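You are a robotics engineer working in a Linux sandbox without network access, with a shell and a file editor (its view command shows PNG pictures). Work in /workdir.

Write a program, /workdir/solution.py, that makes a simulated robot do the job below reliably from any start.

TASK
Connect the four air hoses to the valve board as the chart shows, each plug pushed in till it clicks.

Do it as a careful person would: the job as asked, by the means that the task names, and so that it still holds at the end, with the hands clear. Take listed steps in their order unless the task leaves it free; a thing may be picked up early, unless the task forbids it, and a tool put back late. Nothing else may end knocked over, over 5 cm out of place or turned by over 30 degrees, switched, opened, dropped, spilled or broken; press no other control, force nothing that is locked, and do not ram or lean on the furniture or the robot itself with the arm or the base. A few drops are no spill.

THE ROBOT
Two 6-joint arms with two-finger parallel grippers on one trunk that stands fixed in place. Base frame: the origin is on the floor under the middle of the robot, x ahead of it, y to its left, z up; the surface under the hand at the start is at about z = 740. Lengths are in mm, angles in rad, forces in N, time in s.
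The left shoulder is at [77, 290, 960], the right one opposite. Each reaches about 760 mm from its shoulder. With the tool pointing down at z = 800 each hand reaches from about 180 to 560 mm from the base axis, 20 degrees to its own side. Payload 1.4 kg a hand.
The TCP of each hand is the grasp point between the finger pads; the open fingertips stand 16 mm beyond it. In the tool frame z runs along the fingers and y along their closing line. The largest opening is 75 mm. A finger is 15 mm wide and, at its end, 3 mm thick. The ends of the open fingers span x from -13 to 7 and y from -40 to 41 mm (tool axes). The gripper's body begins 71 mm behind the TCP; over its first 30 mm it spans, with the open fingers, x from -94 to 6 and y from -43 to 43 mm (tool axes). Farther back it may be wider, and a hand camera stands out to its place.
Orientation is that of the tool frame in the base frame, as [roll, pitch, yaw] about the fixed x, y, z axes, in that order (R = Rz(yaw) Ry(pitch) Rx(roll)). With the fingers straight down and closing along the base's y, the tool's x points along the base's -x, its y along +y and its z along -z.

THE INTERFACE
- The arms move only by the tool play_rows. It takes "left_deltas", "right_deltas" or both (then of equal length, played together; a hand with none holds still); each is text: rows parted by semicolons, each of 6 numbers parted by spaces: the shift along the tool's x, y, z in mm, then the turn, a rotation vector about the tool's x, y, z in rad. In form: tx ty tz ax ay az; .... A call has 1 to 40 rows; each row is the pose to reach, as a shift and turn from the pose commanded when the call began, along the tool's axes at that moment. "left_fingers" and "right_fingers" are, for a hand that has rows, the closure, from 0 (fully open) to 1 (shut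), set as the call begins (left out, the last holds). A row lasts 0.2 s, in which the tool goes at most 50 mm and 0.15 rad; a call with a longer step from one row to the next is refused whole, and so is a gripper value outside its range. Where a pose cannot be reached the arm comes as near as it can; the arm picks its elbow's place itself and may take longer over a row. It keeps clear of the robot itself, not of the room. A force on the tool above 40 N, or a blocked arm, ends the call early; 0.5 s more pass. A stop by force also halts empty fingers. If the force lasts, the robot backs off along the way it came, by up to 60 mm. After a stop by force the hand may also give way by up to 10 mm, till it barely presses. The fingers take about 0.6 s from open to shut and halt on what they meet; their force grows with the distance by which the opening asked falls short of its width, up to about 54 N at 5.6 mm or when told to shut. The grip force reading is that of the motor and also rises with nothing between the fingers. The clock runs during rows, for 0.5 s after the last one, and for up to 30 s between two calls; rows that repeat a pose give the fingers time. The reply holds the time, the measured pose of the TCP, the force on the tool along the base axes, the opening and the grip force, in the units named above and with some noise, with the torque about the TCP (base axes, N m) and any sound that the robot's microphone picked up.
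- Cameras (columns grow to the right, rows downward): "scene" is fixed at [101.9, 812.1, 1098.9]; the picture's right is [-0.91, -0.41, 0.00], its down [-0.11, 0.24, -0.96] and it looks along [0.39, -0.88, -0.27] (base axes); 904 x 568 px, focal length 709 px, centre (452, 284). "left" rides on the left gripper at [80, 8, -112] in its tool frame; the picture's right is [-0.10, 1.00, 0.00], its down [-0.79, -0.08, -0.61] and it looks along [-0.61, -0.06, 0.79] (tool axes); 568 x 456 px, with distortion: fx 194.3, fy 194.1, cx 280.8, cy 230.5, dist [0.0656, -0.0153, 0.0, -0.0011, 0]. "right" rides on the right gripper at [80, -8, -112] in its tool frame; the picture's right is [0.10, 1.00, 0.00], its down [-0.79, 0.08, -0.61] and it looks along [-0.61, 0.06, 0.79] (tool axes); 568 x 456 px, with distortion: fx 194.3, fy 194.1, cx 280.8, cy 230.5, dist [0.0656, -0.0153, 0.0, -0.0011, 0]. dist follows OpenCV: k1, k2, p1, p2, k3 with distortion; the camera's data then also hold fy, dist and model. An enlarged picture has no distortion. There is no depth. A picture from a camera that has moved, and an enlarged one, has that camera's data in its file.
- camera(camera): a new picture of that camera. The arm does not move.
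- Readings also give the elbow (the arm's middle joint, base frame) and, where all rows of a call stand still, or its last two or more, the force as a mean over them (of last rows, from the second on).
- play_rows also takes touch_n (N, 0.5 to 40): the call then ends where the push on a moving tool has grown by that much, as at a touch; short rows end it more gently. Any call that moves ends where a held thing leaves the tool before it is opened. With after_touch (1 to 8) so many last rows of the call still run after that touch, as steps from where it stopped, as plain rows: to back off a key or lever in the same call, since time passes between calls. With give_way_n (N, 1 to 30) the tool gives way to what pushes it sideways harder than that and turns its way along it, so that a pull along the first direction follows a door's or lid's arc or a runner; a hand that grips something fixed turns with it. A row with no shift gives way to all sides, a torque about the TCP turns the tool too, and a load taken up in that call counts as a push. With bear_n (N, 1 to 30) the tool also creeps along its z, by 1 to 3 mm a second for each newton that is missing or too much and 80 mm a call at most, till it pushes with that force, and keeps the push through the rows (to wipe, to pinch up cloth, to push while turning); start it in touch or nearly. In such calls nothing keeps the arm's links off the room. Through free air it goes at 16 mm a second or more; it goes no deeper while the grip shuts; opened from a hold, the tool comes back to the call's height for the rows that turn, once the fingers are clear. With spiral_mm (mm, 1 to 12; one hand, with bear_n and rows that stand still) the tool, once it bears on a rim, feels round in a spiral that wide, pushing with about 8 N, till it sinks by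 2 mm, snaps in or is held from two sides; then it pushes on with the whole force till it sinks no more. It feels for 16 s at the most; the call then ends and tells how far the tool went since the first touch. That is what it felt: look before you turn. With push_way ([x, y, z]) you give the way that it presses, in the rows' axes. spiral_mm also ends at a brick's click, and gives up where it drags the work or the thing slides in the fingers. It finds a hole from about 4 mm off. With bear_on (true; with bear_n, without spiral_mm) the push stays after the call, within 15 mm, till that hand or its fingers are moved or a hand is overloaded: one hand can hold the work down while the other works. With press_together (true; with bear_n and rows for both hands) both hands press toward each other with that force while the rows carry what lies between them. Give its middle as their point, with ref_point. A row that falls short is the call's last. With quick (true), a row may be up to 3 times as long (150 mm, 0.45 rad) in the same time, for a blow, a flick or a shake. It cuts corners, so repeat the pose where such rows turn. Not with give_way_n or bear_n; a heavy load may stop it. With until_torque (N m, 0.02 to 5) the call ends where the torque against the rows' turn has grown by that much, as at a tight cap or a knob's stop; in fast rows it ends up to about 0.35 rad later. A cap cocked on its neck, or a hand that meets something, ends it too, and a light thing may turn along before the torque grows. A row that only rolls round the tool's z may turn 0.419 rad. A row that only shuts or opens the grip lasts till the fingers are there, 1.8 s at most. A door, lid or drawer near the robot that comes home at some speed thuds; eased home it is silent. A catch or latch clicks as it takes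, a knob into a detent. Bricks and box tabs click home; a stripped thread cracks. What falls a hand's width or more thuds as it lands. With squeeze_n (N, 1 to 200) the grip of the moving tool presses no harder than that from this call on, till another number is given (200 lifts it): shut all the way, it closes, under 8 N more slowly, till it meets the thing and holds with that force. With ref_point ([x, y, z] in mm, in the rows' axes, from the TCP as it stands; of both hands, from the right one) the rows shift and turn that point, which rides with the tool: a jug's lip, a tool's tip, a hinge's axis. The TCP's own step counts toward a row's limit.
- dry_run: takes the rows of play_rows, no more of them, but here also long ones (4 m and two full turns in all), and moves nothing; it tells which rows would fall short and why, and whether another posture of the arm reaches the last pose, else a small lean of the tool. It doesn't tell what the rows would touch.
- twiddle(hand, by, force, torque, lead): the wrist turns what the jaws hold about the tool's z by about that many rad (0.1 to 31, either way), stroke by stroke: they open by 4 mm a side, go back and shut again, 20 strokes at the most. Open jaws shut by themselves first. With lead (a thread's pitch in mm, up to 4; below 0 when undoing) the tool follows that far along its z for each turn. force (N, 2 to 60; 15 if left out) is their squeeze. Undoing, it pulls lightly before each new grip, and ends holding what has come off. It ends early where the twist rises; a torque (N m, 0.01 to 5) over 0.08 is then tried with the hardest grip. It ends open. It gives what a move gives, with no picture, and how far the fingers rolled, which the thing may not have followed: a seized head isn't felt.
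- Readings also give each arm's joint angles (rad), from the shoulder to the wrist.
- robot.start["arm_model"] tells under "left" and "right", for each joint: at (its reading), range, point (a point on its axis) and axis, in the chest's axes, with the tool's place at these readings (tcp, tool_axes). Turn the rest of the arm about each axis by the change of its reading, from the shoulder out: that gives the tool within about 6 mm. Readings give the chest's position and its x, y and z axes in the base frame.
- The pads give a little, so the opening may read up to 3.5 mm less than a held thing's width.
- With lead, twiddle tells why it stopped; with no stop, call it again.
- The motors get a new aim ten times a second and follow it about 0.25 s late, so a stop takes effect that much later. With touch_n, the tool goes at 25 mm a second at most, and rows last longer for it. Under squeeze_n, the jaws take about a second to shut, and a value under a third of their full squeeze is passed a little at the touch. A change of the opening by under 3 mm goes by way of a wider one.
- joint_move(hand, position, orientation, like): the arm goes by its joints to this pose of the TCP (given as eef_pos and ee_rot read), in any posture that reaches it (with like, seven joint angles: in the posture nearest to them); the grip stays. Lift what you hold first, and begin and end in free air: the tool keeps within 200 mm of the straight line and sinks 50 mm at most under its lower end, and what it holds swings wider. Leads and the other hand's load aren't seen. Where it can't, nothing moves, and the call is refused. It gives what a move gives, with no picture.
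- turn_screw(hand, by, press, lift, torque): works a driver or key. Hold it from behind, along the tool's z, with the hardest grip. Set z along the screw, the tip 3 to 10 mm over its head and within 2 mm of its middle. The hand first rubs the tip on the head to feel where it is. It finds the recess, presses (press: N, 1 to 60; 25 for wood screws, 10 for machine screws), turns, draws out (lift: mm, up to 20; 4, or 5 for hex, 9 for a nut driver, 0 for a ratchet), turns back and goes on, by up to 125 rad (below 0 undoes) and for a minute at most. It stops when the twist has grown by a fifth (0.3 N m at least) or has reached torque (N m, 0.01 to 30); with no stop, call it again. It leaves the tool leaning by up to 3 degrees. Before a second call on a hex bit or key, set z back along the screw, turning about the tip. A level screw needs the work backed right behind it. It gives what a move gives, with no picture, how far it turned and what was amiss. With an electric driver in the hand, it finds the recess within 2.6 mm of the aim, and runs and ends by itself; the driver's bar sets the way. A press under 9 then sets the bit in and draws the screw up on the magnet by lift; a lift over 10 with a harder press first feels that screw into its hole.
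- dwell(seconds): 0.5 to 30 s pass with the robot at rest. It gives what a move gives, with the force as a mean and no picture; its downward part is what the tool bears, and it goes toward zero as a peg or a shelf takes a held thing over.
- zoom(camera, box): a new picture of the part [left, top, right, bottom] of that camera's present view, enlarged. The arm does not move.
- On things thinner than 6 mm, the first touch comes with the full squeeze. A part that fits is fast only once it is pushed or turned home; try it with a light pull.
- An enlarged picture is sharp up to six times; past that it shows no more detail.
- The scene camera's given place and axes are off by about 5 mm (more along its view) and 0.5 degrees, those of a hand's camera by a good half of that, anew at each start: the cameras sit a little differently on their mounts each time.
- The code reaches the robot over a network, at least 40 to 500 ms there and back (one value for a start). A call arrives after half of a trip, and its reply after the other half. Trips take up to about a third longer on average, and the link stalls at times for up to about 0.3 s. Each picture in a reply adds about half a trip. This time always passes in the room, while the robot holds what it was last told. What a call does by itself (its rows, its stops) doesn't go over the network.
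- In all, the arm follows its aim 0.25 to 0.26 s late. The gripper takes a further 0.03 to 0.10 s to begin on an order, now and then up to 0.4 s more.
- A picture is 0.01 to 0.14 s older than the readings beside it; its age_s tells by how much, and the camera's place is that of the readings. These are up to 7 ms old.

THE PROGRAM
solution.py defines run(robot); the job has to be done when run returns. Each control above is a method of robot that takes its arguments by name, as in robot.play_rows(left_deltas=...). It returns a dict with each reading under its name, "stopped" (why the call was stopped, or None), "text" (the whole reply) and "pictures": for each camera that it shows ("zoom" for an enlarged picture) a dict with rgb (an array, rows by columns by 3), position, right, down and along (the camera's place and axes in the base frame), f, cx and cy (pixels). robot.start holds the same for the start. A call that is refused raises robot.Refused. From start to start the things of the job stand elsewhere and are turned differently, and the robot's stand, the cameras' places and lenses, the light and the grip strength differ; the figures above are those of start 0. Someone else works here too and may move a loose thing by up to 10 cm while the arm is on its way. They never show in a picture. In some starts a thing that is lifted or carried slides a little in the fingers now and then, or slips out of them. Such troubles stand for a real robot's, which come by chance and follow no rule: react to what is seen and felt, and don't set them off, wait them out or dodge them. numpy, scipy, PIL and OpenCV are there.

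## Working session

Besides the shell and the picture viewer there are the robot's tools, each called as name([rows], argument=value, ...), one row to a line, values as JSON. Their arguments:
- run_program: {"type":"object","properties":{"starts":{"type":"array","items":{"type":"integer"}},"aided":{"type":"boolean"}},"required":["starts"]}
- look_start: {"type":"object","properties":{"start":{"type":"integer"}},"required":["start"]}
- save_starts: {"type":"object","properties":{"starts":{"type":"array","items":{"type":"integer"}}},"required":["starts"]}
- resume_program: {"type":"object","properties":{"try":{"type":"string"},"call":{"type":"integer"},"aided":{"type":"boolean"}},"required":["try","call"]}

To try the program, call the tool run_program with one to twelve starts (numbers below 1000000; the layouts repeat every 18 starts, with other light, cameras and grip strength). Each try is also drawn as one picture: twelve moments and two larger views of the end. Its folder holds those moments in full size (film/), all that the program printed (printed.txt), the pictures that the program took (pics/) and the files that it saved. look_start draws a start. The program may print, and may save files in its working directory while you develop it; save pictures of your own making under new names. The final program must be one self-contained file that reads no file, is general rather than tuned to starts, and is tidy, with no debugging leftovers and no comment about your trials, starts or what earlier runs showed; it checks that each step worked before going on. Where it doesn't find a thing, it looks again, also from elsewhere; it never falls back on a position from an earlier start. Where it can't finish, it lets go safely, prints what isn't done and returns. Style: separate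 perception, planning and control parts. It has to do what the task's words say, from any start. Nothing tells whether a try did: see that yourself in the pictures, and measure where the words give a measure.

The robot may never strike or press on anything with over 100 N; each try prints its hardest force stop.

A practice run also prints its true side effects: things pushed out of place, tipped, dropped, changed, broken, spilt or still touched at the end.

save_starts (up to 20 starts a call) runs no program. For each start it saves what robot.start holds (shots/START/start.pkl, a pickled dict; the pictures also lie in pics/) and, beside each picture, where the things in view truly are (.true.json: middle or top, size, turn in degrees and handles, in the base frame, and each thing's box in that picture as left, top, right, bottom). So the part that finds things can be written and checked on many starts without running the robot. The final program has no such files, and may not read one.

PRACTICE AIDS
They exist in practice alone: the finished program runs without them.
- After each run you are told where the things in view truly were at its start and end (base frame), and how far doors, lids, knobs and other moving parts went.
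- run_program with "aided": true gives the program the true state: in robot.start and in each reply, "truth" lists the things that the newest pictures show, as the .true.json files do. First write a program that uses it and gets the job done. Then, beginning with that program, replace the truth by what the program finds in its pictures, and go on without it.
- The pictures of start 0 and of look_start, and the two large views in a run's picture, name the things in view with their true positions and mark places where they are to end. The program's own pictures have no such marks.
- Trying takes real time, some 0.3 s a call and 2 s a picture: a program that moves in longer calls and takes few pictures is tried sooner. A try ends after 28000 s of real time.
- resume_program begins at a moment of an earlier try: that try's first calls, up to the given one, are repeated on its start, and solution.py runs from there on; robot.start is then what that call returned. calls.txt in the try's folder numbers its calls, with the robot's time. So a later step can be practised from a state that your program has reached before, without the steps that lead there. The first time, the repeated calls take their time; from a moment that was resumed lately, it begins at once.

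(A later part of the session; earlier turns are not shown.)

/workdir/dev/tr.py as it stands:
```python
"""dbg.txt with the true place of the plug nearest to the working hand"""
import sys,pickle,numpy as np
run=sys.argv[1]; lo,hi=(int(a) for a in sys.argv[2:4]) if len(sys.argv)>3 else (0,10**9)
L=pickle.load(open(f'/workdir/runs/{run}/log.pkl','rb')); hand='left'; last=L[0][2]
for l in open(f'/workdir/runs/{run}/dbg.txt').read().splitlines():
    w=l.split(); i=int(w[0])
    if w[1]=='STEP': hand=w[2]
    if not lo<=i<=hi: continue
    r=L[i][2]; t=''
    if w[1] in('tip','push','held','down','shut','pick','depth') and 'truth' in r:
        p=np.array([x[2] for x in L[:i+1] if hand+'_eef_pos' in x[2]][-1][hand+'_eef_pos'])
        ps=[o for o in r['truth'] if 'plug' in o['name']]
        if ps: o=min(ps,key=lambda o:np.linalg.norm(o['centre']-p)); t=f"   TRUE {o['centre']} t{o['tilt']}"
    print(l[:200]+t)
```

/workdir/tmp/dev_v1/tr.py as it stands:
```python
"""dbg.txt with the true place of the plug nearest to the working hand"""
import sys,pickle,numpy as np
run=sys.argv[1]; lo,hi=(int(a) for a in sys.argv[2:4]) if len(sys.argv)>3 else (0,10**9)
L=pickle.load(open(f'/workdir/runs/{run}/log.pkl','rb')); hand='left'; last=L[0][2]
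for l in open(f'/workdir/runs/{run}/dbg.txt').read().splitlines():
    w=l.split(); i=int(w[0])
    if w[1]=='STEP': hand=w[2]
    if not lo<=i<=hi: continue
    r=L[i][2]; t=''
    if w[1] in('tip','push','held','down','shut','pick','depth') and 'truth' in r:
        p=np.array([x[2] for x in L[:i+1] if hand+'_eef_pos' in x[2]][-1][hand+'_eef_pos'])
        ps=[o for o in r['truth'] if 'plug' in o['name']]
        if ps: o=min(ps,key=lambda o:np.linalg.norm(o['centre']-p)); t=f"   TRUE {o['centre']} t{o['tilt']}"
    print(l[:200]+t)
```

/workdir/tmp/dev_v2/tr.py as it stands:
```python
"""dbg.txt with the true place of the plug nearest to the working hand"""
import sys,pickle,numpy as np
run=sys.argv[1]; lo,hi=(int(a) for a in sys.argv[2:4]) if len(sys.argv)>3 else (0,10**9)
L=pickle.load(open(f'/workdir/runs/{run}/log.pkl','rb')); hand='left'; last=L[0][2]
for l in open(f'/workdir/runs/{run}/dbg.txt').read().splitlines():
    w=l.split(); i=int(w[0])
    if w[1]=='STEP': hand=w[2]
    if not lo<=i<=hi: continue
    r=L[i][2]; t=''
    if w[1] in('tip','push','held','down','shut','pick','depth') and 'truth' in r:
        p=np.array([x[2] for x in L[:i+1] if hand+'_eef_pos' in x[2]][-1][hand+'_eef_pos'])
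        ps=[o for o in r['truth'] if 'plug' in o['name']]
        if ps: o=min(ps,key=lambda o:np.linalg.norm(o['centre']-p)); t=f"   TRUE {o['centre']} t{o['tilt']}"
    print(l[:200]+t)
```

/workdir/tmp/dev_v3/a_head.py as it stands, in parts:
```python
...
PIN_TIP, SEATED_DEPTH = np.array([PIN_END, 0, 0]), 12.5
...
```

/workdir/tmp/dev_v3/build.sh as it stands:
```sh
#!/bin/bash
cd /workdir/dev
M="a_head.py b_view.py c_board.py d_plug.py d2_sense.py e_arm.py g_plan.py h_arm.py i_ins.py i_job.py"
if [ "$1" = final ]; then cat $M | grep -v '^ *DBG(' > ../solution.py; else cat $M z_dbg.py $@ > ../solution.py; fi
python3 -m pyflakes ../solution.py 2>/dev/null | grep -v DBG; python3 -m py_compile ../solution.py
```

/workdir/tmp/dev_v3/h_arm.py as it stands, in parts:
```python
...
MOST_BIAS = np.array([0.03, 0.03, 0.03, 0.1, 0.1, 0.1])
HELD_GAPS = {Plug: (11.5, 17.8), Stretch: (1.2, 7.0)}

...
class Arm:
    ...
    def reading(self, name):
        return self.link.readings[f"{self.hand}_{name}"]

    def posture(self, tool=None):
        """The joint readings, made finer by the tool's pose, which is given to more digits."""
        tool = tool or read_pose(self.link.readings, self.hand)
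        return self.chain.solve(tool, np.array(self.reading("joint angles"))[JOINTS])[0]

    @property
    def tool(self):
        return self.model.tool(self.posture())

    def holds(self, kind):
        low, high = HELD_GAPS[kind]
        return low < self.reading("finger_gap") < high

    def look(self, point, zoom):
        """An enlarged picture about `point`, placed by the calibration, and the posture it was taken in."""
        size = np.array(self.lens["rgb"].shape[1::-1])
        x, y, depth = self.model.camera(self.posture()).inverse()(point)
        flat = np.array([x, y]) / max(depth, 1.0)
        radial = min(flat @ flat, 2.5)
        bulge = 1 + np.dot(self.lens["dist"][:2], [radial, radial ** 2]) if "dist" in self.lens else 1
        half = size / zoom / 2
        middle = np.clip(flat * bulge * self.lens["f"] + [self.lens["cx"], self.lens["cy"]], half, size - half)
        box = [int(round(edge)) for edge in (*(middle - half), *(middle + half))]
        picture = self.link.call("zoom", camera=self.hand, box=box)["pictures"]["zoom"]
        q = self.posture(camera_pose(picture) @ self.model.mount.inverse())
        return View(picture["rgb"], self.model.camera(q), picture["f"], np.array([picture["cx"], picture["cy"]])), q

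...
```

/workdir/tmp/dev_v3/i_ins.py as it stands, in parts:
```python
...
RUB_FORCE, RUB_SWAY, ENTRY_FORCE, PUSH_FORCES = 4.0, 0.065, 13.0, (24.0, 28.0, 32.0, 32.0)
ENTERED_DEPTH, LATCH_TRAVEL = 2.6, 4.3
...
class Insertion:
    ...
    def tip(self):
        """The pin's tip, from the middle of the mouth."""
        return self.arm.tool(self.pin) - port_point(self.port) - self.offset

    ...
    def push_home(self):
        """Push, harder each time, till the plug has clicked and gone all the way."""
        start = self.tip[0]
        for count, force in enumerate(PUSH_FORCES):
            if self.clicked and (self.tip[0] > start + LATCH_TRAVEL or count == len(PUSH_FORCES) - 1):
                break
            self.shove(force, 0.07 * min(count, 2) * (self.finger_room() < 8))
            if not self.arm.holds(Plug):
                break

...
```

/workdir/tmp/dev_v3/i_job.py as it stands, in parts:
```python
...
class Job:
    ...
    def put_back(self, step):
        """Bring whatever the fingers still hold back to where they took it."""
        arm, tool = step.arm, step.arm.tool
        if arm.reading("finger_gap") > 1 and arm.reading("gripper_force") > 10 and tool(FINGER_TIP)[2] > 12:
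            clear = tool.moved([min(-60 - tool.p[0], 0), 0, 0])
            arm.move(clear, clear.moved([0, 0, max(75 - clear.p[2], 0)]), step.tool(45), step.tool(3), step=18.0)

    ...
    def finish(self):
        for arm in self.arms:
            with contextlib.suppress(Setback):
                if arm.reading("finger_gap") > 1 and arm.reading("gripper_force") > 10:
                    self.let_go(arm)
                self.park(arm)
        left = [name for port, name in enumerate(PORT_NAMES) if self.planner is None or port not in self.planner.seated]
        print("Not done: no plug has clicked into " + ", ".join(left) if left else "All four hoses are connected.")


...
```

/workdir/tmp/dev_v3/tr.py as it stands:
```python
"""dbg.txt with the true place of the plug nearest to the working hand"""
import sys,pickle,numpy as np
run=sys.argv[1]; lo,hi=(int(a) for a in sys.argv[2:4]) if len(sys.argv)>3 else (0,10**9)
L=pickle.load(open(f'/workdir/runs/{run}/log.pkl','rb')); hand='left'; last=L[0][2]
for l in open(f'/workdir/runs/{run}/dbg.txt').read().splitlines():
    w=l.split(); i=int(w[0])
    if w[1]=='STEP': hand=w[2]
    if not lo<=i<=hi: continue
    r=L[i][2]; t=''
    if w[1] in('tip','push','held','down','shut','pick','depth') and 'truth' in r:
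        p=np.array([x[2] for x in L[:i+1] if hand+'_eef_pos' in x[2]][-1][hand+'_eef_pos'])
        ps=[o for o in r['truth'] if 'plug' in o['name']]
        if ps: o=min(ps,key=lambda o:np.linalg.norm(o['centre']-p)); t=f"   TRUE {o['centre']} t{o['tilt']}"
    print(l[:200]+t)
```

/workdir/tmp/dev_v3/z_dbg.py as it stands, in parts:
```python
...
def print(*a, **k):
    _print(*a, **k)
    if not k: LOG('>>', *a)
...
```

View /workdir/runs/023_start16/film.png

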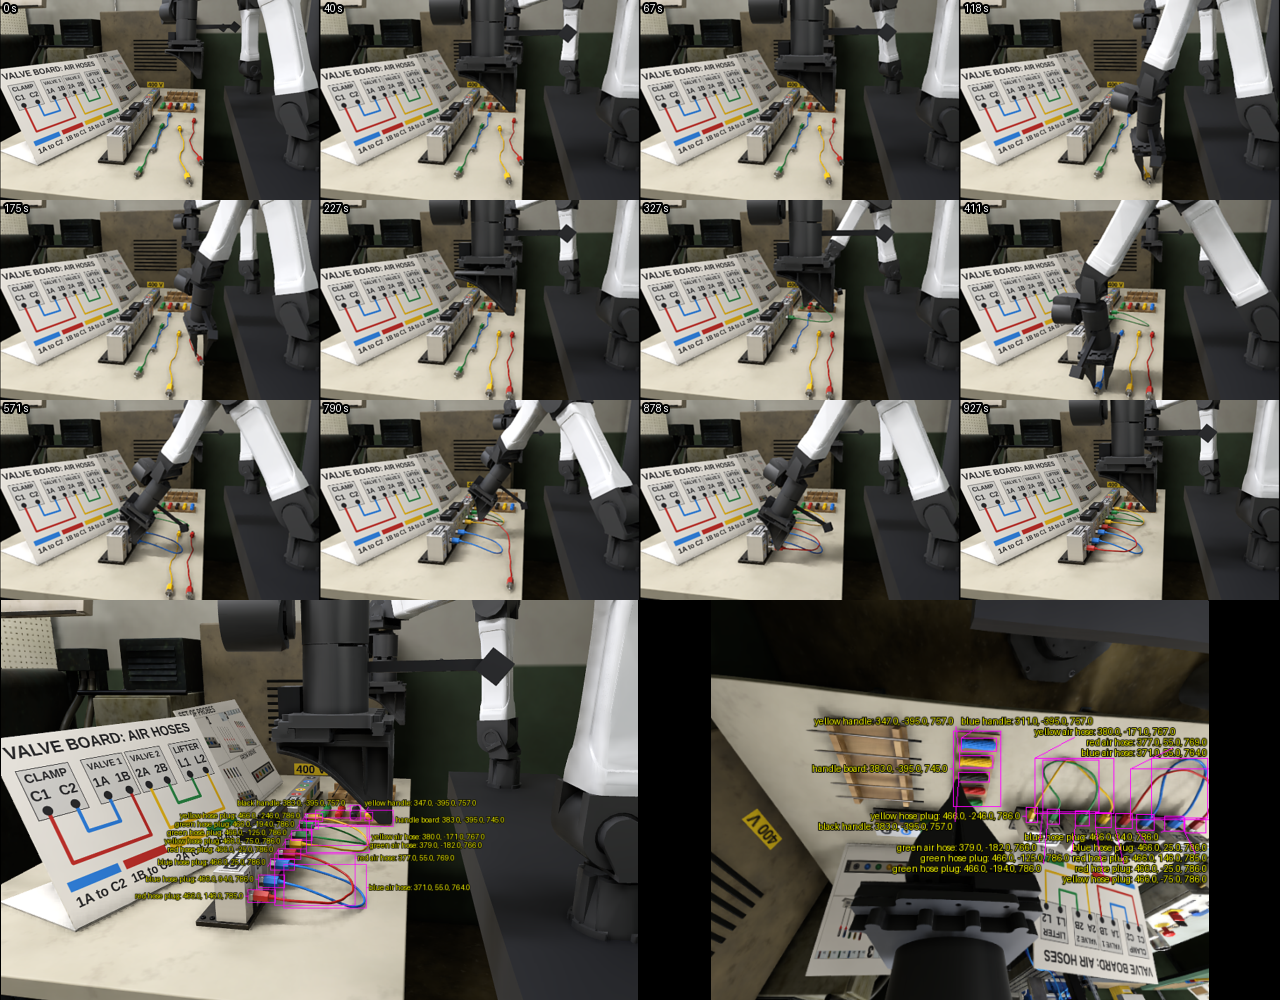

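```bash
cd /workdir/dev; python3 tr.py 023_start0 | cut -c1-170 | grep -v -E "PLUGS|mouth|room|steady|touch|down|>> The .* clicked" | head -120; cat > st.py <<'E'
"""one line per step"""
import sys,re
for run in sys.argv[1:]:
    print('==',run); cur=None
    for l in open(f'/workdir/runs/{run}/dbg.txt'):
        w=l.split()
        if w[1]=='STEP':
            if cur: print(cur)
            m=re.search(r'STEP (\w)\w+ (\w+) \[(.*?)\] (\w+) port (\w+) place (.*) grip \[(.*?)\] gap (\d+) cost (\S+)',l); xy=m[3].split()
            to=m[5] if m[5]!='False' else ','.join(re.findall(r'-?\d+',m[6].replace('float64',''))[:2])
            cur=f"{w[0]:>4} {m[1]} {m[2]:6} {m[4][0]} {xy[0]:>5}{xy[1]:>6} >{to:9} c{m[9]:>5} "
        elif w[1]=='approach': cur+=f"[{' '.join(l.split('grip [')[1].split(']')[0].replace('.','').split())} g{w[-5]} c{w[-3]}] "
        elif w[1]=='shut': cur+='gap'+w[-2]+' '
        elif w[1]=='held': cur+='H'+w[-1][1:]+' '
        elif w[1]=='tip' and w[2]=='rub': cur+='r'
        elif w[1]=='tip' and w[2]=='shove' and float(w[3])>20: cur+=' P'+l.split('[')[1].split()[0]
        elif w[1]=='TEXT' and cur: cur+=' snap' if 'snap' in l else ' {'+' '.join(w[2:])[:60]+'}'
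        elif w[1]=='>>' and 'Setback' in l: cur+=' !!'+' '.join(w[3:])
        elif w[1] in('TRACE','REFUSED') or w[1]=='>>' and ('Not' in l or 'Stopping' in l): print(l.strip())
    print(cur)
E
python3 st.py 023_start0
```

```text
46 >> Chart: C1 red, C2 blue, 1A blue, 1B red, 2A yellow, 2B green, L1 green, L2 yellow
52 STEP left blue [-84.  87.   7.] Plug port False place (array([-80., 318.,   7.]), np.float64(90.0)) grip [ 15.   0. 180.] gap 26 cost -6.0
55   approach [-84.3  84.8   7. ] h 92 q 0.59 grip [ 15.   0. 180.] gap 26 cost 0.0 was 0.0
57   pick [-84.3  84.6   6. ] [0.7 1.7] h 92 q 0.67   TRUE [392.0, 97.0, 747.0] t90
60   shut [-1.1 -1.4  1.1] [-0.1  0.2  0. ] F [0.4, 1.7, 7.5] gap 15.4 53.9   TRUE [391.0, 97.0, 748.0] t90
63 >> The blue hose has been moved to make the job easier.
73 STEP left red [-173.  114.    7.] Plug port False place (array([-165.,  318.,    7.]), np.float64(90.0)) grip [ 15.   0. 180.] gap 26 cost 2.0
76   approach [-173.2  112.7    6.8] h 95 q 0.62 grip [ 15.   0. 180.] gap 26 cost 0.0 was 0.0
78   pick [-173.3  112.4    6.7] [-0.6  0.1] h 95 q 0.63   TRUE [302.0, 124.0, 747.0] t90
81   shut [-0.9 -0.7  0.7] [0.1 0.2 0.1] F [0.3, 0.9, 9.0] gap 15.4 53.6   TRUE [302.0, 124.0, 748.0] t90
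84 >> The red hose has been moved to make the job easier.
94 STEP right green [ -66. -136.    7.] Plug port L1 place None grip [30.  0. 24.] gap 36 cost 3.7
97   approach [ -61.9 -136.5    7.3] h -104 q 0.72 grip [36. -8. 24.] gap 36 cost 2.3 was 3.7
99   pick [ -61.7 -137.5    6.2] [-0.1 -0.3] h -104 q 0.77   TRUE [410.0, -147.0, 747.0] t90
102   shut [-1.   0.1 -0. ] [-0.1 -0.2  0. ] F [-1.1, -1.1, 4.8] gap 15.1 54.4   TRUE [416.0, -149.0, 748.0] t89
108   held [-0.8  1.3 14. ] change [2.5 1.5 1.2] [ 0.8  0.3 -0.6] q 0.72   TRUE [441.0, -143.0, 787.0] t89
113     tip rub -1.7 1.6 [ 6.1 -0.8  0.3] F [-4.0, 1.8, 3.7]   TRUE [460.0, -144.0, 786.0] t91
114     tip shove 13.0 [ 7.5 -0.2  1.1] F [-4.7, -1.5, -2.0]   TRUE [461.0, -144.0, 786.0] t90
115   TEXT heard: snap
115     tip shove 24.0 [12.6 -0.3  1.3] F [-4.8, -1.4, -3.4]   TRUE [466.0, -144.0, 786.0] t90
125 STEP left blue [-75. 190.   3.] Stretch port False place (array([-108.,  208.,    3.]), np.float64(-89.0)) grip [15.  0.  0.] gap 15 cost 11.1
128   approach [-73.5 190.1   2.8] h -88 q 0.00 grip [15.  0.  0.] gap 15 cost 0.0 was 0.0
130   pick [-73.1 190.1   2.8] [0. 0.] h -88 q 0.00   TRUE [411.0, 139.0, 747.0] t90
134   shut [-0.4 -0.9 -0.2] [-0.3  0.  -0.2] F [-1.2, 1.0, 6.9] gap 2.0 54.2   TRUE [411.0, 139.0, 747.0] t90
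137 >> The blue hose has been moved to make the job easier.
147 STEP left green [-69. 128.   7.] Plug port 2B place None grip [36.  0.  0.] gap 26 cost 0.0
150   approach [-67.  127.6   7.2] h 67 q 0.76 grip [36.  0.  0.] gap 26 cost 0.0 was 0.0
152   pick [-67.2 128.2   6.8] [ 0.2 -0.4] h 67 q 0.74   TRUE [412.0, 138.0, 747.0] t90
155   shut [-0.3 -0.8 -0.2] [ 0.1 -0.4  0.2] F [-0.1, -0.1, 5.6] gap 15.4 53.8   TRUE [412.0, 138.0, 747.0] t90
163   held [-0.2  0.2 13.1] change [ 0.8  0.2 -0.8] [ 1.8 -0.6  0.5] q 0.71   TRUE [438.0, -76.0, 787.0] t90
167     tip rub 1.7 -1.6 [ 3.8  2.1 -1.1] F [-3.8, -0.8, 1.5]   TRUE [457.0, -75.0, 786.0] t90
168     tip shove 13.0 [ 7.7  1.5 -0.1] F [-5.9, 5.0, -3.6]   TRUE [461.0, -75.0, 786.0] t90
169   TEXT heard: snap
169     tip shove 24.0 [12.9  1.4 -0.2] F [-7.4, 4.4, -3.6]   TRUE [466.0, -75.0, 786.0] t89
179 STEP left blue [-86.  -3.   7.] Plug port 1A place None grip [36.  8.  0.] gap 26 cost 0.3
182   approach [-86.4  -3.3   6.7] h -77 q 0.70 grip [36.  0.  0.] gap 26 cost 0.0 was 0.3
184   pick [-84.   -1.6   6.5] [ 0.9 -1. ] h -77 q 0.70   TRUE [393.0, -12.0, 747.0] t90
187   shut [-0.2  0.4  0.4] [-0.2  0.2  0. ] F [-0.9, 1.4, 5.9] gap 15.4 54.1   TRUE [394.0, -13.0, 747.0] t90
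193   held [-0.   0.5 11.7] change [0.2 0.5 0.8] [ 0.8  0.2 -0.5] q 0.72   TRUE [442.0, 75.0, 787.0] t90
197     tip rub 1.7 -1.6 [5.8 2.9 0.2] F [-4.1, -1.4, 2.6]   TRUE [460.0, 75.0, 786.0] t91
198     tip shove 13.0 [7.4 2.1 0.9] F [-4.1, 2.0, -1.1]   TRUE [461.0, 75.0, 786.0] t91
199   TEXT heard: snap
199     tip shove 24.0 [12.5  2.1  1.4] F [-3.3, 1.3, -3.6]   TRUE [466.0, 75.0, 786.0] t91
209 STEP left blue [-88. 334.   7.] Plug port C2 place None grip [36.  0.  0.] gap 26 cost 0.0
212   approach [-87.4 338.2   7.6] h 70 q 0.75 grip [36.  8.  0.] gap 26 cost 0.3 was 0.0
214   pick [-87.2 336.2   7.4] [-0.  -0.6] h 69 q 0.75   TRUE [392.0, 346.0, 747.0] t90
217   shut [ 0.6 -0.8 -0.1] [ 0.  -0.  -0.5] F [-0.2, 0.1, 5.2] gap 15.1 54.1   TRUE [393.0, 346.0, 747.0] t90
223   held [ 2.4  0.6 11.4] change [-2.   0.4  1.2] [-6.4  0.5  0.4] q 0.71   TRUE [441.0, 143.0, 789.0] t90
229     tip rub 1.7 -1.6 [6.1 3.4 0.9] F [-5.5, -1.0, 5.1]   TRUE [461.0, 144.0, 785.0] t92
230     tip shove 13.0 [7.  3.1 1.7] F [-6.1, 0.5, -0.5]   TRUE [461.0, 144.0, 786.0] t91
231   TEXT heard: snap
231     tip shove 24.0 [12.3  2.7  2.2] F [-6.0, 2.0, 1.2]   TRUE [466.0, 144.0, 786.0] t91
241 STEP left yellow [-127.  -26.    7.] Plug port 2A place None grip [36.  8.  0.] gap 26 cost 2.8
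244   approach [-126.7  -26.7    7.2] h -90 q 0.63 grip [36.  0.  0.] gap 26 cost 0.0 was 0.3
246   pick [-125.1  -26.     6.3] [ 0.7 -1.1] h -90 q 0.63   TRUE [350.0, -36.0, 747.0] t90
249   shut [1.3 0.1 0.7] [-0.5  0.   0.1] F [-1.2, 0.9, 4.6] gap 15.4 53.9   TRUE [352.0, -37.0, 748.0] t90
256   held [ 0.6  0.5 11.4] change [0.  0.5 0.9] [ 0.7  0.1 -0.6] q 0.67   TRUE [441.0, -26.0, 787.0] t90
261     tip rub 1.7 -1.6 [-0.4  0.1 -3.3] F [-5.3, -1.5, 4.0]   TRUE [454.0, -29.0, 783.0] t90
262     tip shove 13.0 [ 0.4 -0.1 -2.5] F [-9.1, 3.9, 1.1]   TRUE [454.0, -29.0, 783.0] t89
263     tip rub 1.7 -2.7 [3.  2.9 2.6] F [-1.8, -0.5, -5.1]   TRUE [456.0, -25.0, 786.0] t89
264     tip shove 13.0 [7.5 2.9 1. ] F [-5.1, 2.4, -0.2]   TRUE [461.0, -25.0, 786.0] t89
265   TEXT heard: snap
265     tip shove 24.0 [12.2  2.7  1.1] F [-4.7, 4.7, -2.0]   TRUE [466.0, -25.0, 786.0] t90
275 STEP right yellow [-134.  242.    7.] Plug port L2 place None grip [36.  0.  0.] gap 26 cost 0.0
278   approach [-136.6  244.8    7.5] h 84 q 0.68 grip [42.  8.  0.] gap 26 cost 0.5 was 0.0
280   pick [-133.8  243.5    7.3] [-0.4 -0.3] h 84 q 0.72   TRUE [343.0, 254.0, 747.0] t90
283   shut [0.4 2.1 0. ] [ 0.6 -0.3 -0.3] F [2.7, 2.4, 3.6] gap 15.4 54.7   TRUE [347.0, 256.0, 747.0] t90
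290   held [ 0.8  1.4 13.5] change [2.7 1.3 0.9] [0.4 0.6 0. ] q 0.73   TRUE [445.0, -193.0, 786.0] t89
294     tip rub -1.7 1.6 [ 7.1 -1.7  1.3] F [-7.4, 1.2, 6.6]   TRUE [461.0, -196.0, 785.0] t92
295     tip shove 13.0 [ 7.8 -0.8  1.5] F [-8.3, 0.1, 1.7]   TRUE [461.0, -196.0, 786.0] t91
296   TEXT heard: snap
296     tip shove 24.0 [13.  -0.8  1.9] F [-7.5, 0.4, 0.7]   TRUE [466.0, -196.0, 786.0] t91
306 STEP left red [-155.  -21.    7.] Plug port 1B place None grip [36.  0.  0.] gap 26 cost 0.0
309   approach [-154.4  -22.3    7.1] h -89 q 0.67 grip [36.  0.  0.] gap 26 cost 0.0 was 0.0
311   pick [-154.7  -21.4    7.6] [0.3 0.7] h -90 q 0.69   TRUE [323.0, -32.0, 747.0] t90
314   shut [-1.7 -0.8 -0.2] [-0.1 -0.  -0.4] F [0.8, 0.7, 6.1] gap 15.4 53.8   TRUE [321.0, -32.0, 747.0] t90
321   held [ 0.8  0.5 10.4] change [0.1 0.5 0.7] [ 1.   0.9 -0.6] q 0.67   TRUE [444.0, 25.0, 788.0] t90
327     tip rub 1.7 -1.6 [ 4.9  2.5 -0.1] F [-2.4, -1.3, 1.5]   TRUE [460.0, 25.0, 785.0] t93
328     tip shove 13.0 [7.3 2.3 0.7] F [-5.5, 3.6, -1.8]   TRUE [461.0, 25.0, 785.0] t92
329   TEXT heard: snap
329     tip shove 24.0 [12.2  2.2  1. ] F [-4.9, 1.3, -2.2]   TRUE [466.0, 25.0, 786.0] t92
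339 STEP left red [-169.  286.    7.] Plug port C1 place None grip [36.  0. -8.] gap 29 cost 0.2
342   approach [-167.2  288.1    7.3] h 94 q 0.72 grip [36.  0. -8.] gap 29 cost 0.2 was 0.2
344   pick [-167.2  287.6    7.4] [-1.  -0.1] h 94 q 0.77   TRUE [307.0, 297.0, 747.0] t90
347   shut [ 1.   0.  -0.2] [ 0.2 -0.3 -0.2] F [-0.2, -0.1, 7.9] gap 15.4 54.1   TRUE [310.0, 298.0, 748.0] t90
353   held [-0.2  0.2 12.6] change [ 1.5  0.2 -0.5] [-1.3 -0.7  0.3] q 0.68   TRUE [440.0, 195.0, 788.0] t90
359     tip rub 1.7 -1.6 [ 6.1  1.9 -0.3] F [-5.1, -0.4, 5.1]   TRUE [460.0, 196.0, 786.0] t90
360     tip shove 13.0 [7.4 1.3 0.7] F [-6.6, 0.9, -1.3]   TRUE [461.0, 196.0, 786.0] t90
361   TEXT heard: snap
361     tip shove 24.0 [12.5  1.1  0.7] F [-6.2, 1.7, 0.7]   TRUE [467.0, 196.0, 786.0] t90
373 >> All four hoses are connected.
== 023_start0
  52 l blue   P  -84.   87. >-80,318   c -6.0 [15 0 180 g26 c0.0] gap15.4 
  73 l red    P -173.  114. >-165,318  c  2.0 [15 0 180 g26 c0.0] gap15.4 
  94 r green  P  -66. -136. >L1        c  3.7 [36 -8 24 g36 c2.3] gap15.1 H.72 r snap P12.6
 125 l blue   S  -75.  190. >-108,208  c 11.1 [15 0 0 g15 c0.0] gap2.0 
 147 l green  P  -69.  128. >2B        c  0.0 [36 0 0 g26 c0.0] gap15.4 H.71 r snap P12.9
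 179 l blue   P  -86.   -3. >1A        c  0.3 [36 0 0 g26 c0.0] gap15.4 H.72 r snap P12.5
 209 l blue   P  -88.  334. >C2        c  0.0 [36 8 0 g26 c0.3] gap15.1 H.71 r snap P12.3
 241 l yellow P -127.  -26. >2A        c  2.8 [36 0 0 g26 c0.0] gap15.4 H.67 rr snap P12.2
 275 r yellow P -134.  242. >L2        c  0.0 [42 8 0 g26 c0.5] gap15.4 H.73 r snap P13.
 306 l red    P -155.  -21. >1B        c  0.0 [36 0 0 g26 c0.0] gap15.4 H.67 r snap P12.2
 339 l red    P -169.  286. >C1        c  0.2 [36 0 -8 g29 c0.2] gap15.4 H.68 r snap P12.5
```

```bash
cd /workdir/dev; for r in 018_start2 018_start4 018_start5 021_start0 021_start12 021_start14 021_start16 021_start5 021_start8 023_start0 023_start16; do python3 tr.py $r | grep -A1 "heard: snap" | grep -E "tip" | sed -E 's/.*(shove|push|rub) ?([0-9.]*) \[ *([-0-9.]+).*TRUE \[([0-9]+).*/\2:\3:\4/' | tr '\n' ' '; echo; done; grep -h "TEXT" /workdir/runs/02*/dbg.txt | cut -d' ' -f2- | sed -E 's/[0-9.]+/#/g' | sort | uniq -c | sort -rn | head -20 | cut -c1-220
```

```text
24.0:12.6:466 24.0:12.6:466 24.0:12.5:467 24.0:12.7:466 
24.0:11.5:466 24.0:12.4:466 24.0:12.4:467 24.0:12.6:466 24.0:12.3:466 24.0:12.6:466 24.0:12.1:466 24.0:12.8:467 
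24.0:12.2:466 24.0:12.8:466 24.0:13.2:467 24.0:12.6:467 24.0:12.6:467 24.0:12.4:467 24.0:13.:466 24.0:12.7:466 
24.0:12.2:466 24.0:12.7:467 24.0:12.6:466 24.0:12.6:466 24.0:12.6:466 24.0:12.:466 
24.0:13.:466 24.0:12.8:466 24.0:12.7:467 24.0:12.6:466 24.0:12.6:466 24.0:12.5:466 24.0:12.4:466 24.0:12.9:467 
24.0:12.6:466 24.0:12.3:466 24.0:12.4:466 24.0:12.5:466 24.0:12.4:466 24.0:12.8:466 24.0:12.7:466 24.0:12.6:466 
24.0:12.6:466 24.0:12.9:466 24.0:12.5:466 24.0:12.3:466 24.0:12.2:466 24.0:13.:466 24.0:12.2:466 24.0:12.5:467 
24.0:12.2:466 24.0:12.6:466 24.0:11.9:466 24.0:12.1:466 24.0:12.4:466 24.0:13.:466 24.0:12.2:466 24.0:12.6:466 
     58   TEXT heard: snap
      4   TEXT right hand out of reach, approached as far as the arm can: row # (row #: the arm would meet the robot's body; short by # mm and # rad)
      1   TEXT stopped in row # (right hand): the arm was blocked (hand on something outside); the commanded pose is now the measured one
      1   TEXT stopped in row # (left hand): the force on the tool passed its limit at # N (the readings are from after the stop); the commanded pose is now the measured one
      1   TEXT stopped in row # (left hand): the arm was blocked; the commanded pose is now the measured one
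      1   TEXT right hand out of reach, approached as far as the arm can: row # (row #: the arm is stretched; short by # mm and # rad)
      1   TEXT heard: thud, thud
```

```bash
cd /workdir/dev; python3 - <<'E'
def sub(f,a,b):
    s=open(f).read(); assert a in s,(f,a); open(f,'w').write(s.replace(a,b))
sub('i_ins.py',"""        start = self.tip[0]
        for count, force in enumerate(PUSH_FORCES):
            if self.clicked and (self.tip[0] > start + LATCH_TRAVEL or count == len(PUSH_FORCES) - 1):
""","""        home = min(self.tip[0] + LATCH_TRAVEL, SEATED_DEPTH - 1.5)
        for count, force in enumerate(PUSH_FORCES):
            if self.clicked and (self.tip[0] > home or count == len(PUSH_FORCES) - 1):
""")
sub('h_arm.py',"Stretch: (1.2, 7.0)}","Stretch: (0.9, 7.0)}")
sub('h_arm.py','''    def look(self, point, zoom):''','''    @property
    def holds_something(self):
        return self.reading("finger_gap") > HELD_GAPS[Stretch][0] and self.reading("gripper_force") > 10

    def look(self, point, zoom):''')
sub('i_job.py','''if arm.reading("finger_gap") > 1 and arm.reading("gripper_force") > 10 and tool''','if arm.holds_something and tool')
sub('i_job.py','''if arm.reading("finger_gap") > 1 and arm.reading("gripper_force") > 10:''','if arm.holds_something:')
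E
./build.sh
```

```text
(no output)
```

run_program(starts=[37,38,39,40,42,43], aided=true)

```text
start 37: the program ran to its end; ended at 788 s after 369 calls; force stops 0; side effects: none; picture: runs/024_start37/film.png
truly, at the start (base frame, mm): blue air hose middle [386.0, -68.0, 743.0]; blue hose plug middle [394.0, 112.0, 747.0], turned 79.0 degrees; blue hose plug middle [379.0, -249.0, 747.0], turned 77.0 degrees; red air hose middle [299.0, -78.0, 743.0]; red hose plug middle [285.0, 102.0, 747.0], turned 96.0 degrees; red hose plug middle [314.0, -257.0, 747.0], turned 78.0 degrees; yellow air hose middle [312.0, 35.0, 743.0]; yellow hose plug middle [289.0, 214.0, 747.0], turned 88.0 degrees; yellow hose plug middle [335.0, -144.0, 747.0], turned 86.0 degrees; green air hose middle [429.0, -13.0, 743.0]; green hose plug middle [428.0, 167.0, 747.0], turned 76.0 degrees; green hose plug middle [430.0, -194.0, 747.0], turned 88.0 degrees; blue handle middle [311.0, -345.0, 757.0], turned 84.0 degrees; yellow handle middle [347.0, -345.0, 757.0], turned 84.0 degrees; black handle middle [383.0, -345.0, 757.0], turned 84.0 degrees; red handle middle [419.0, -345.0, 757.0], turned 84.0 degrees
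truly, at the end (base frame, mm): blue air hose middle [370.0, 105.0, 765.0]; blue hose plug middle [467.0, 144.0, 786.0], turned -83.0 degrees; blue hose plug middle [466.0, 75.0, 786.0], turned 122.0 degrees; red air hose middle [377.0, 106.0, 770.0]; red hose plug middle [467.0, 196.0, 786.0], turned -90.0 degrees; red hose plug middle [466.0, 25.0, 786.0], turned 124.0 degrees; yellow air hose middle [381.0, -123.0, 773.0]; yellow hose plug middle [466.0, -196.0, 786.0], turned -91.0 degrees; yellow hose plug middle [466.0, -25.0, 786.0], turned -151.0 degrees; green air hose middle [370.0, -107.0, 763.0]; green hose plug middle [466.0, -75.0, 786.0], turned -90.0 degrees; green hose plug middle [466.0, -144.0, 786.0], turned -91.0 degrees; blue handle middle [311.0, -345.0, 757.0], turned 84.0 degrees; yellow handle middle [347.0, -345.0, 757.0], turned 84.0 degrees; black handle middle [383.0, -345.0, 757.0], turned 84.0 degrees; handle board middle [383.0, -345.0, 745.0], turned -90.0 degrees
truly, parts that move: air supply valve turns from 0 (shut) to 90 (open) degrees: 90 at the start, 90 to 90 on the way, 90 at the end
Chart: C1 red, C2 blue, 1A blue, 1B red, 2A yellow, 2B green, L1 green, L2 yellow
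The green hose has clicked into L1.
The green hose has clicked into 2B.
The blue hose has been moved to make the job easier.
The yellow hose has been moved to make the job easier.
The red hose has been moved to make the job easier.
The blue hose has clicked into 1A.
The blue hose has clicked into C2.
The yellow hose has clicked into 2A.
The yellow hose has clicked into L2.
The red hose has clicked into 1B.
The red hose has clicked into C1.
All four hoses are connected.

start 38: the program ran to its end; ended at 820 s after 372 calls; force stops 0; side effects: none; picture: runs/024_start38/film.png
truly, at the start (base frame, mm): blue air hose middle [397.0, -76.0, 744.0]; blue hose plug middle [456.0, 93.0, 747.0], turned -114.0 degrees; blue hose plug middle [375.0, -252.0, 747.0], turned 27.0 degrees; red air hose middle [313.0, -41.0, 743.0]; red hose plug middle [304.0, 139.0, 747.0], turned 95.0 degrees; red hose plug middle [322.0, -221.0, 747.0], turned 76.0 degrees; yellow air hose middle [364.0, 0.0, 743.0]; yellow hose plug middle [373.0, 180.0, 747.0], turned 52.0 degrees; yellow hose plug middle [360.0, -180.0, 747.0], turned 61.0 degrees; green air hose middle [430.0, -35.0, 743.0]; green hose plug middle [418.0, 145.0, 747.0], turned 65.0 degrees; green hose plug middle [442.0, -215.0, 747.0], turned 91.0 degrees; blue handle middle [311.0, -345.0, 757.0], turned 84.0 degrees; yellow handle middle [347.0, -345.0, 757.0], turned 84.0 degrees; black handle middle [383.0, -345.0, 757.0], turned 84.0 degrees; handle board middle [383.0, -345.0, 745.0], turned -90.0 degrees
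truly, at the end (base frame, mm): blue air hose middle [370.0, 104.0, 765.0]; blue hose plug middle [466.0, 144.0, 786.0], turned -87.0 degrees; blue hose plug middle [466.0, 75.0, 786.0], turned 106.0 degrees; red air hose middle [377.0, 107.0, 771.0]; red hose plug middle [467.0, 196.0, 786.0], turned 160.0 degrees; red hose plug middle [466.0, 25.0, 786.0], turned -157.0 degrees; yellow air hose middle [380.0, -122.0, 773.0]; yellow hose plug middle [466.0, -196.0, 786.0], turned -90.0 degrees; yellow hose plug middle [466.0, -25.0, 786.0], turned 139.0 degrees; green air hose middle [370.0, -114.0, 763.0]; green hose plug middle [466.0, -75.0, 786.0], turned 20.0 degrees; green hose plug middle [466.0, -144.0, 786.0], turned 90.0 degrees; blue handle middle [311.0, -345.0, 757.0], turned 84.0 degrees; yellow handle middle [347.0, -345.0, 757.0], turned 84.0 degrees; black handle middle [383.0, -345.0, 757.0], turned 84.0 degrees; handle board middle [383.0, -345.0, 745.0], turned -90.0 degrees
truly, parts that move: air supply valve turns from 0 (shut) to 90 (open) degrees: 90 at the start, 90 to 90 on the way, 90 at the end
Chart: C1 red, C2 blue, 1A blue, 1B red, 2A yellow, 2B green, L1 green, L2 yellow
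The blue hose has been moved to make the job easier.
The green hose has clicked into L1.
The green hose has clicked into 2B.
The red hose has been moved to make the job easier.
The yellow hose has been moved to make the job easier.
The blue hose has clicked into 1A.
The blue hose has clicked into C2.
The yellow hose has clicked into 2A.
The yellow hose has clicked into L2.
The red hose has clicked into 1B.
The red hose has clicked into C1.
All four hoses are connected.

start 39: the program ran to its end; ended at 622 s after 274 calls; force stops 1, the hardest at 40 N; side effects: none; picture: runs/024_start39/film.png
truly, at the start (base frame, mm): blue air hose middle [362.0, 96.0, 743.0]; blue hose plug middle [324.0, 272.0, 747.0], turned 97.0 degrees; blue hose plug middle [385.0, -84.0, 747.0], turned 81.0 degrees; red air hose middle [291.0, 40.0, 743.0]; red hose plug middle [278.0, 220.0, 747.0], turned 96.0 degrees; red hose plug middle [303.0, -140.0, 747.0], turned 77.0 degrees; yellow air hose middle [346.0, -52.0, 743.0]; yellow hose plug middle [333.0, 128.0, 747.0], turned 84.0 degrees; yellow hose plug middle [359.0, -232.0, 747.0], turned 83.0 degrees; green air hose middle [408.0, -16.0, 743.0]; green hose plug middle [388.0, 163.0, 747.0], turned 92.0 degrees; green hose plug middle [428.0, -196.0, 747.0], turned 97.0 degrees; blue handle middle [311.0, -345.0, 757.0], turned 84.0 degrees; yellow handle middle [347.0, -345.0, 757.0], turned 84.0 degrees; black handle middle [383.0, -345.0, 757.0], turned 84.0 degrees; handle board middle [383.0, -345.0, 745.0], turned -90.0 degrees
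truly, at the end (base frame, mm): blue air hose middle [362.0, 148.0, 743.0]; blue hose plug middle [343.0, 327.0, 747.0], turned 91.0 degrees; blue hose plug middle [377.0, -32.0, 747.0], turned 71.0 degrees; red air hose middle [290.0, 147.0, 743.0]; red hose plug middle [281.0, 327.0, 747.0], turned 90.0 degrees; red hose plug middle [299.0, -33.0, 747.0], turned 64.0 degrees; yellow air hose middle [325.0, 151.0, 743.0]; yellow hose plug middle [309.0, 330.0, 747.0], turned 70.0 degrees; yellow hose plug middle [340.0, -29.0, 747.0], turned 74.0 degrees; green air hose middle [372.0, -37.0, 757.0]; green hose plug middle [382.0, 134.0, 747.0], turned -18.0 degrees; green hose plug middle [466.0, -144.0, 786.0], turned -94.0 degrees; blue handle middle [311.0, -345.0, 757.0], turned 84.0 degrees; yellow handle middle [347.0, -345.0, 757.0], turned 84.0 degrees; black handle middle [383.0, -345.0, 757.0], turned 84.0 degrees; handle board middle [383.0, -345.0, 745.0], turned -90.0 degrees
truly, parts that move: air supply valve turns from 0 (shut) to 90 (open) degrees: 90 at the start, 90 to 90 on the way, 90 at the end
Chart: C1 red, C2 blue, 1A blue, 1B red, 2A yellow, 2B green, L1 green, L2 yellow
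The green hose has clicked into L1.
The blue hose has been moved to make the job easier.
The yellow hose has been moved to make the job easier.
The red hose has been moved to make the job easier.
Not done: no plug has clicked into C1, C2, 1A, 1B, 2A, 2B, L2

start 40: the program ran to its end; ended at 1021 s after 452 calls; force stops 0; side effects: none; picture: runs/024_start40/film.png
truly, at the start (base frame, mm): blue air hose middle [374.0, 80.0, 743.0]; blue hose plug middle [371.0, 261.0, 747.0], turned 82.0 degrees; blue hose plug middle [377.0, -100.0, 747.0], turned 80.0 degrees; red air hose middle [358.0, -72.0, 743.0]; red hose plug middle [311.0, 102.0, 747.0], turned 107.0 degrees; red hose plug middle [405.0, -246.0, 747.0], turned 93.0 degrees; yellow air hose middle [320.0, 59.0, 743.0]; yellow hose plug middle [310.0, 239.0, 747.0], turned 77.0 degrees; yellow hose plug middle [329.0, -122.0, 747.0], turned 77.0 degrees; green air hose middle [416.0, 6.0, 743.0]; green hose plug middle [420.0, 186.0, 747.0], turned 74.0 degrees; green hose plug middle [412.0, -175.0, 747.0], turned 87.0 degrees; probe stem middle [311.0, -553.0, 766.0], turned 90.0 degrees; probe stem middle [347.0, -555.0, 766.0], turned 90.0 degrees; blue handle middle [311.0, -345.0, 757.0], turned 84.0 degrees; probe stem middle [383.0, -557.0, 766.0], turned 90.0 degrees
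truly, at the end (base frame, mm): blue air hose middle [398.0, 165.0, 771.0]; blue hose plug middle [465.0, 144.0, 786.0], turned 78.0 degrees; blue hose plug middle [465.0, 75.0, 786.0], turned 90.0 degrees; red air hose middle [376.0, 108.0, 773.0]; red hose plug middle [467.0, 196.0, 786.0], turned -97.0 degrees; red hose plug middle [467.0, 25.0, 786.0], turned 95.0 degrees; yellow air hose middle [382.0, -124.0, 773.0]; yellow hose plug middle [466.0, -196.0, 786.0], turned -91.0 degrees; yellow hose plug middle [466.0, -25.0, 786.0], turned -175.0 degrees; green air hose middle [370.0, -114.0, 763.0]; green hose plug middle [466.0, -75.0, 786.0], turned -78.0 degrees; green hose plug middle [466.0, -144.0, 786.0], turned 102.0 degrees; blue handle middle [311.0, -345.0, 757.0], turned 84.0 degrees; yellow handle middle [347.0, -345.0, 757.0], turned 84.0 degrees; black handle middle [383.0, -345.0, 757.0], turned 84.0 degrees; handle board middle [383.0, -345.0, 745.0], turned -90.0 degrees
truly, parts that move: air supply valve turns from 0 (shut) to 90 (open) degrees: 90 at the start, 90 to 90 on the way, 90 at the end
Chart: C1 red, C2 blue, 1A blue, 1B red, 2A yellow, 2B green, L1 green, L2 yellow
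The green hose has clicked into L1.
The green hose has clicked into 2B.
The blue hose has been moved to make the job easier.
The yellow hose has been moved to make the job easier.
Setback: the blue hose slipped out.
The blue hose has clicked into 1A.
The blue hose has clicked into C2.
The yellow hose has been moved to make the job easier.
The red hose has been moved to make the job easier.
The red hose has been moved to make the job easier.
The red hose has clicked into 1B.
The red hose has clicked into C1.
The yellow hose has clicked into 2A.
The yellow hose has clicked into L2.
All four hoses are connected.

start 42: the program ran to its end; ended at 953 s after 501 calls; force stops 2, the hardest at 40 N; side effects: ah red hose a on the floor; ah red hose b on the floor; picture: runs/024_start42/film.png
truly, at the start (base frame, mm): blue air hose middle [406.0, -97.0, 749.0]; blue hose plug middle [276.0, 4.0, 747.0], turned -8.0 degrees; blue hose plug middle [463.0, -261.0, 747.0], turned 122.0 degrees; red air hose middle [378.0, 110.0, 743.0]; red hose plug middle [353.0, 288.0, 747.0], turned 104.0 degrees; red hose plug middle [400.0, -70.0, 747.0], turned 145.0 degrees; yellow air hose middle [339.0, -18.0, 743.0]; yellow hose plug middle [320.0, 162.0, 747.0], turned 86.0 degrees; yellow hose plug middle [358.0, -197.0, 747.0], turned 85.0 degrees; green air hose middle [441.0, -15.0, 744.0]; green hose plug middle [440.0, 165.0, 747.0], turned 17.0 degrees; green hose plug middle [440.0, -196.0, 748.0], turned -179.0 degrees; blue handle middle [311.0, -345.0, 757.0], turned 84.0 degrees; yellow handle middle [347.0, -345.0, 757.0], turned 84.0 degrees; black handle middle [383.0, -345.0, 757.0], turned 84.0 degrees; handle board middle [383.0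, -345.0, 745.0], turned -90.0 degrees
truly, at the end (base frame, mm): blue air hose middle [370.0, 103.0, 766.0]; blue hose plug middle [466.0, 144.0, 786.0], turned -88.0 degrees; blue hose plug middle [466.0, 75.0, 786.0], turned 148.0 degrees; red air hose middle [539.0, 431.0, 7.0]; red hose plug middle [488.0, 358.0, 7.0], turned -120.0 degrees; red hose plug middle [413.0, 502.0, 7.0], turned -126.0 degrees; yellow air hose middle [391.0, -129.0, 766.0]; yellow hose plug middle [466.0, -196.0, 786.0], turned -12.0 degrees; yellow hose plug middle [466.0, -25.0, 786.0], turned 87.0 degrees; green air hose middle [387.0, -138.0, 767.0]; green hose plug middle [466.0, -144.0, 786.0], turned 92.0 degrees; green hose plug middle [466.0, -75.0, 786.0], turned 95.0 degrees; blue handle middle [311.0, -345.0, 757.0], turned 84.0 degrees; yellow handle middle [347.0, -345.0, 757.0], turned 84.0 degrees; black handle middle [383.0, -345.0, 757.0], turned 84.0 degrees; handle board middle [383.0, -345.0, 745.0], turned -90.0 degrees
truly, parts that move: air supply valve turns from 0 (shut) to 90 (open) degrees: 90 at the start, 90 to 90 on the way, 90 at the end; pressure knob turns from 0 (shut) to 180 (open) degrees: 90 at the start, 90 to 90 on the way, 90 at the end
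Chart: C1 red, C2 blue, 1A blue, 1B red, 2A yellow, 2B green, L1 green, L2 yellow
The red hose has been moved to make the job easier.
The yellow hose has been moved to make the job easier.
The blue hose has been moved to make the job easier.
The green hose has clicked into 2B.
Setback: the fingers have no proper hold on the red hose.
The red hose has been moved to make the job easier.
Setback: the fingers don't get down to the green hose.
The green hose has clicked into L1.
The blue hose has clicked into 1A.
The blue hose has clicked into C2.
The yellow hose has clicked into 2A.
The yellow hose has clicked into L2.
Not done: no plug has clicked into C1, 1B

start 43: the program ran to its end; ended at 814 s after 365 calls; force stops 0; side effects: none; picture: runs/024_start43/film.png
truly, at the start (base frame, mm): blue air hose middle [394.0, -47.0, 743.0]; blue hose plug middle [396.0, 133.0, 747.0], turned 81.0 degrees; blue hose plug middle [392.0, -228.0, 747.0], turned 79.0 degrees; red air hose middle [283.0, -34.0, 743.0]; red hose plug middle [284.0, 146.0, 747.0], turned 91.0 degrees; red hose plug middle [283.0, -215.0, 747.0], turned 73.0 degrees; yellow air hose middle [365.0, 36.0, 743.0]; yellow hose plug middle [376.0, 216.0, 747.0], turned 77.0 degrees; yellow hose plug middle [354.0, -144.0, 747.0], turned 75.0 degrees; green air hose middle [432.0, 44.0, 743.0]; green hose plug middle [439.0, 224.0, 747.0], turned 73.0 degrees; green hose plug middle [424.0, -136.0, 747.0], turned 86.0 degrees; probe stem middle [311.0, -553.0, 766.0], turned 90.0 degrees; probe stem middle [347.0, -555.0, 766.0], turned 90.0 degrees; blue handle middle [311.0, -345.0, 757.0], turned 84.0 degrees; yellow handle middle [347.0, -345.0, 757.0], turned 84.0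 degrees
truly, at the end (base frame, mm): blue air hose middle [371.0, 106.0, 764.0]; blue hose plug middle [466.0, 144.0, 786.0], turned 86.0 degrees; blue hose plug middle [466.0, 75.0, 786.0], turned 106.0 degrees; red air hose middle [377.0, 107.0, 770.0]; red hose plug middle [466.0, 196.0, 786.0], turned 16.0 degrees; red hose plug middle [466.0, 25.0, 786.0], turned 180.0 degrees; yellow air hose middle [398.0, -133.0, 765.0]; yellow hose plug middle [466.0, -196.0, 786.0], turned 74.0 degrees; yellow hose plug middle [466.0, -25.0, 786.0], turned 98.0 degrees; green air hose middle [369.0, -111.0, 766.0]; green hose plug middle [466.0, -75.0, 786.0], turned -91.0 degrees; green hose plug middle [466.0, -144.0, 786.0], turned -93.0 degrees; blue handle middle [311.0, -345.0, 757.0], turned 84.0 degrees; yellow handle middle [347.0, -345.0, 757.0], turned 84.0 degrees; black handle middle [383.0, -345.0, 757.0], turned 84.0 degrees; handle board middle [383.0, -345.0, 745.0], turned -90.0 degrees
truly, parts that move: air supply valve turns from 0 (shut) to 90 (open) degrees: 90 at the start, 90 to 90 on the way, 90 at the end
Chart: C1 red, C2 blue, 1A blue, 1B red, 2A yellow, 2B green, L1 green, L2 yellow
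The green hose has clicked into L1.
The yellow hose has been moved to make the job easier.
The red hose has been moved to make the job easier.
The green hose has clicked into 2B.
The blue hose has been moved to make the job easier.
The blue hose has clicked into 1A.
The blue hose has clicked into C2.
The yellow hose has clicked into 2A.
The yellow hose has clicked into L2.
The red hose has clicked into 1B.
The red hose has clicked into C1.
All four hoses are connected.
```

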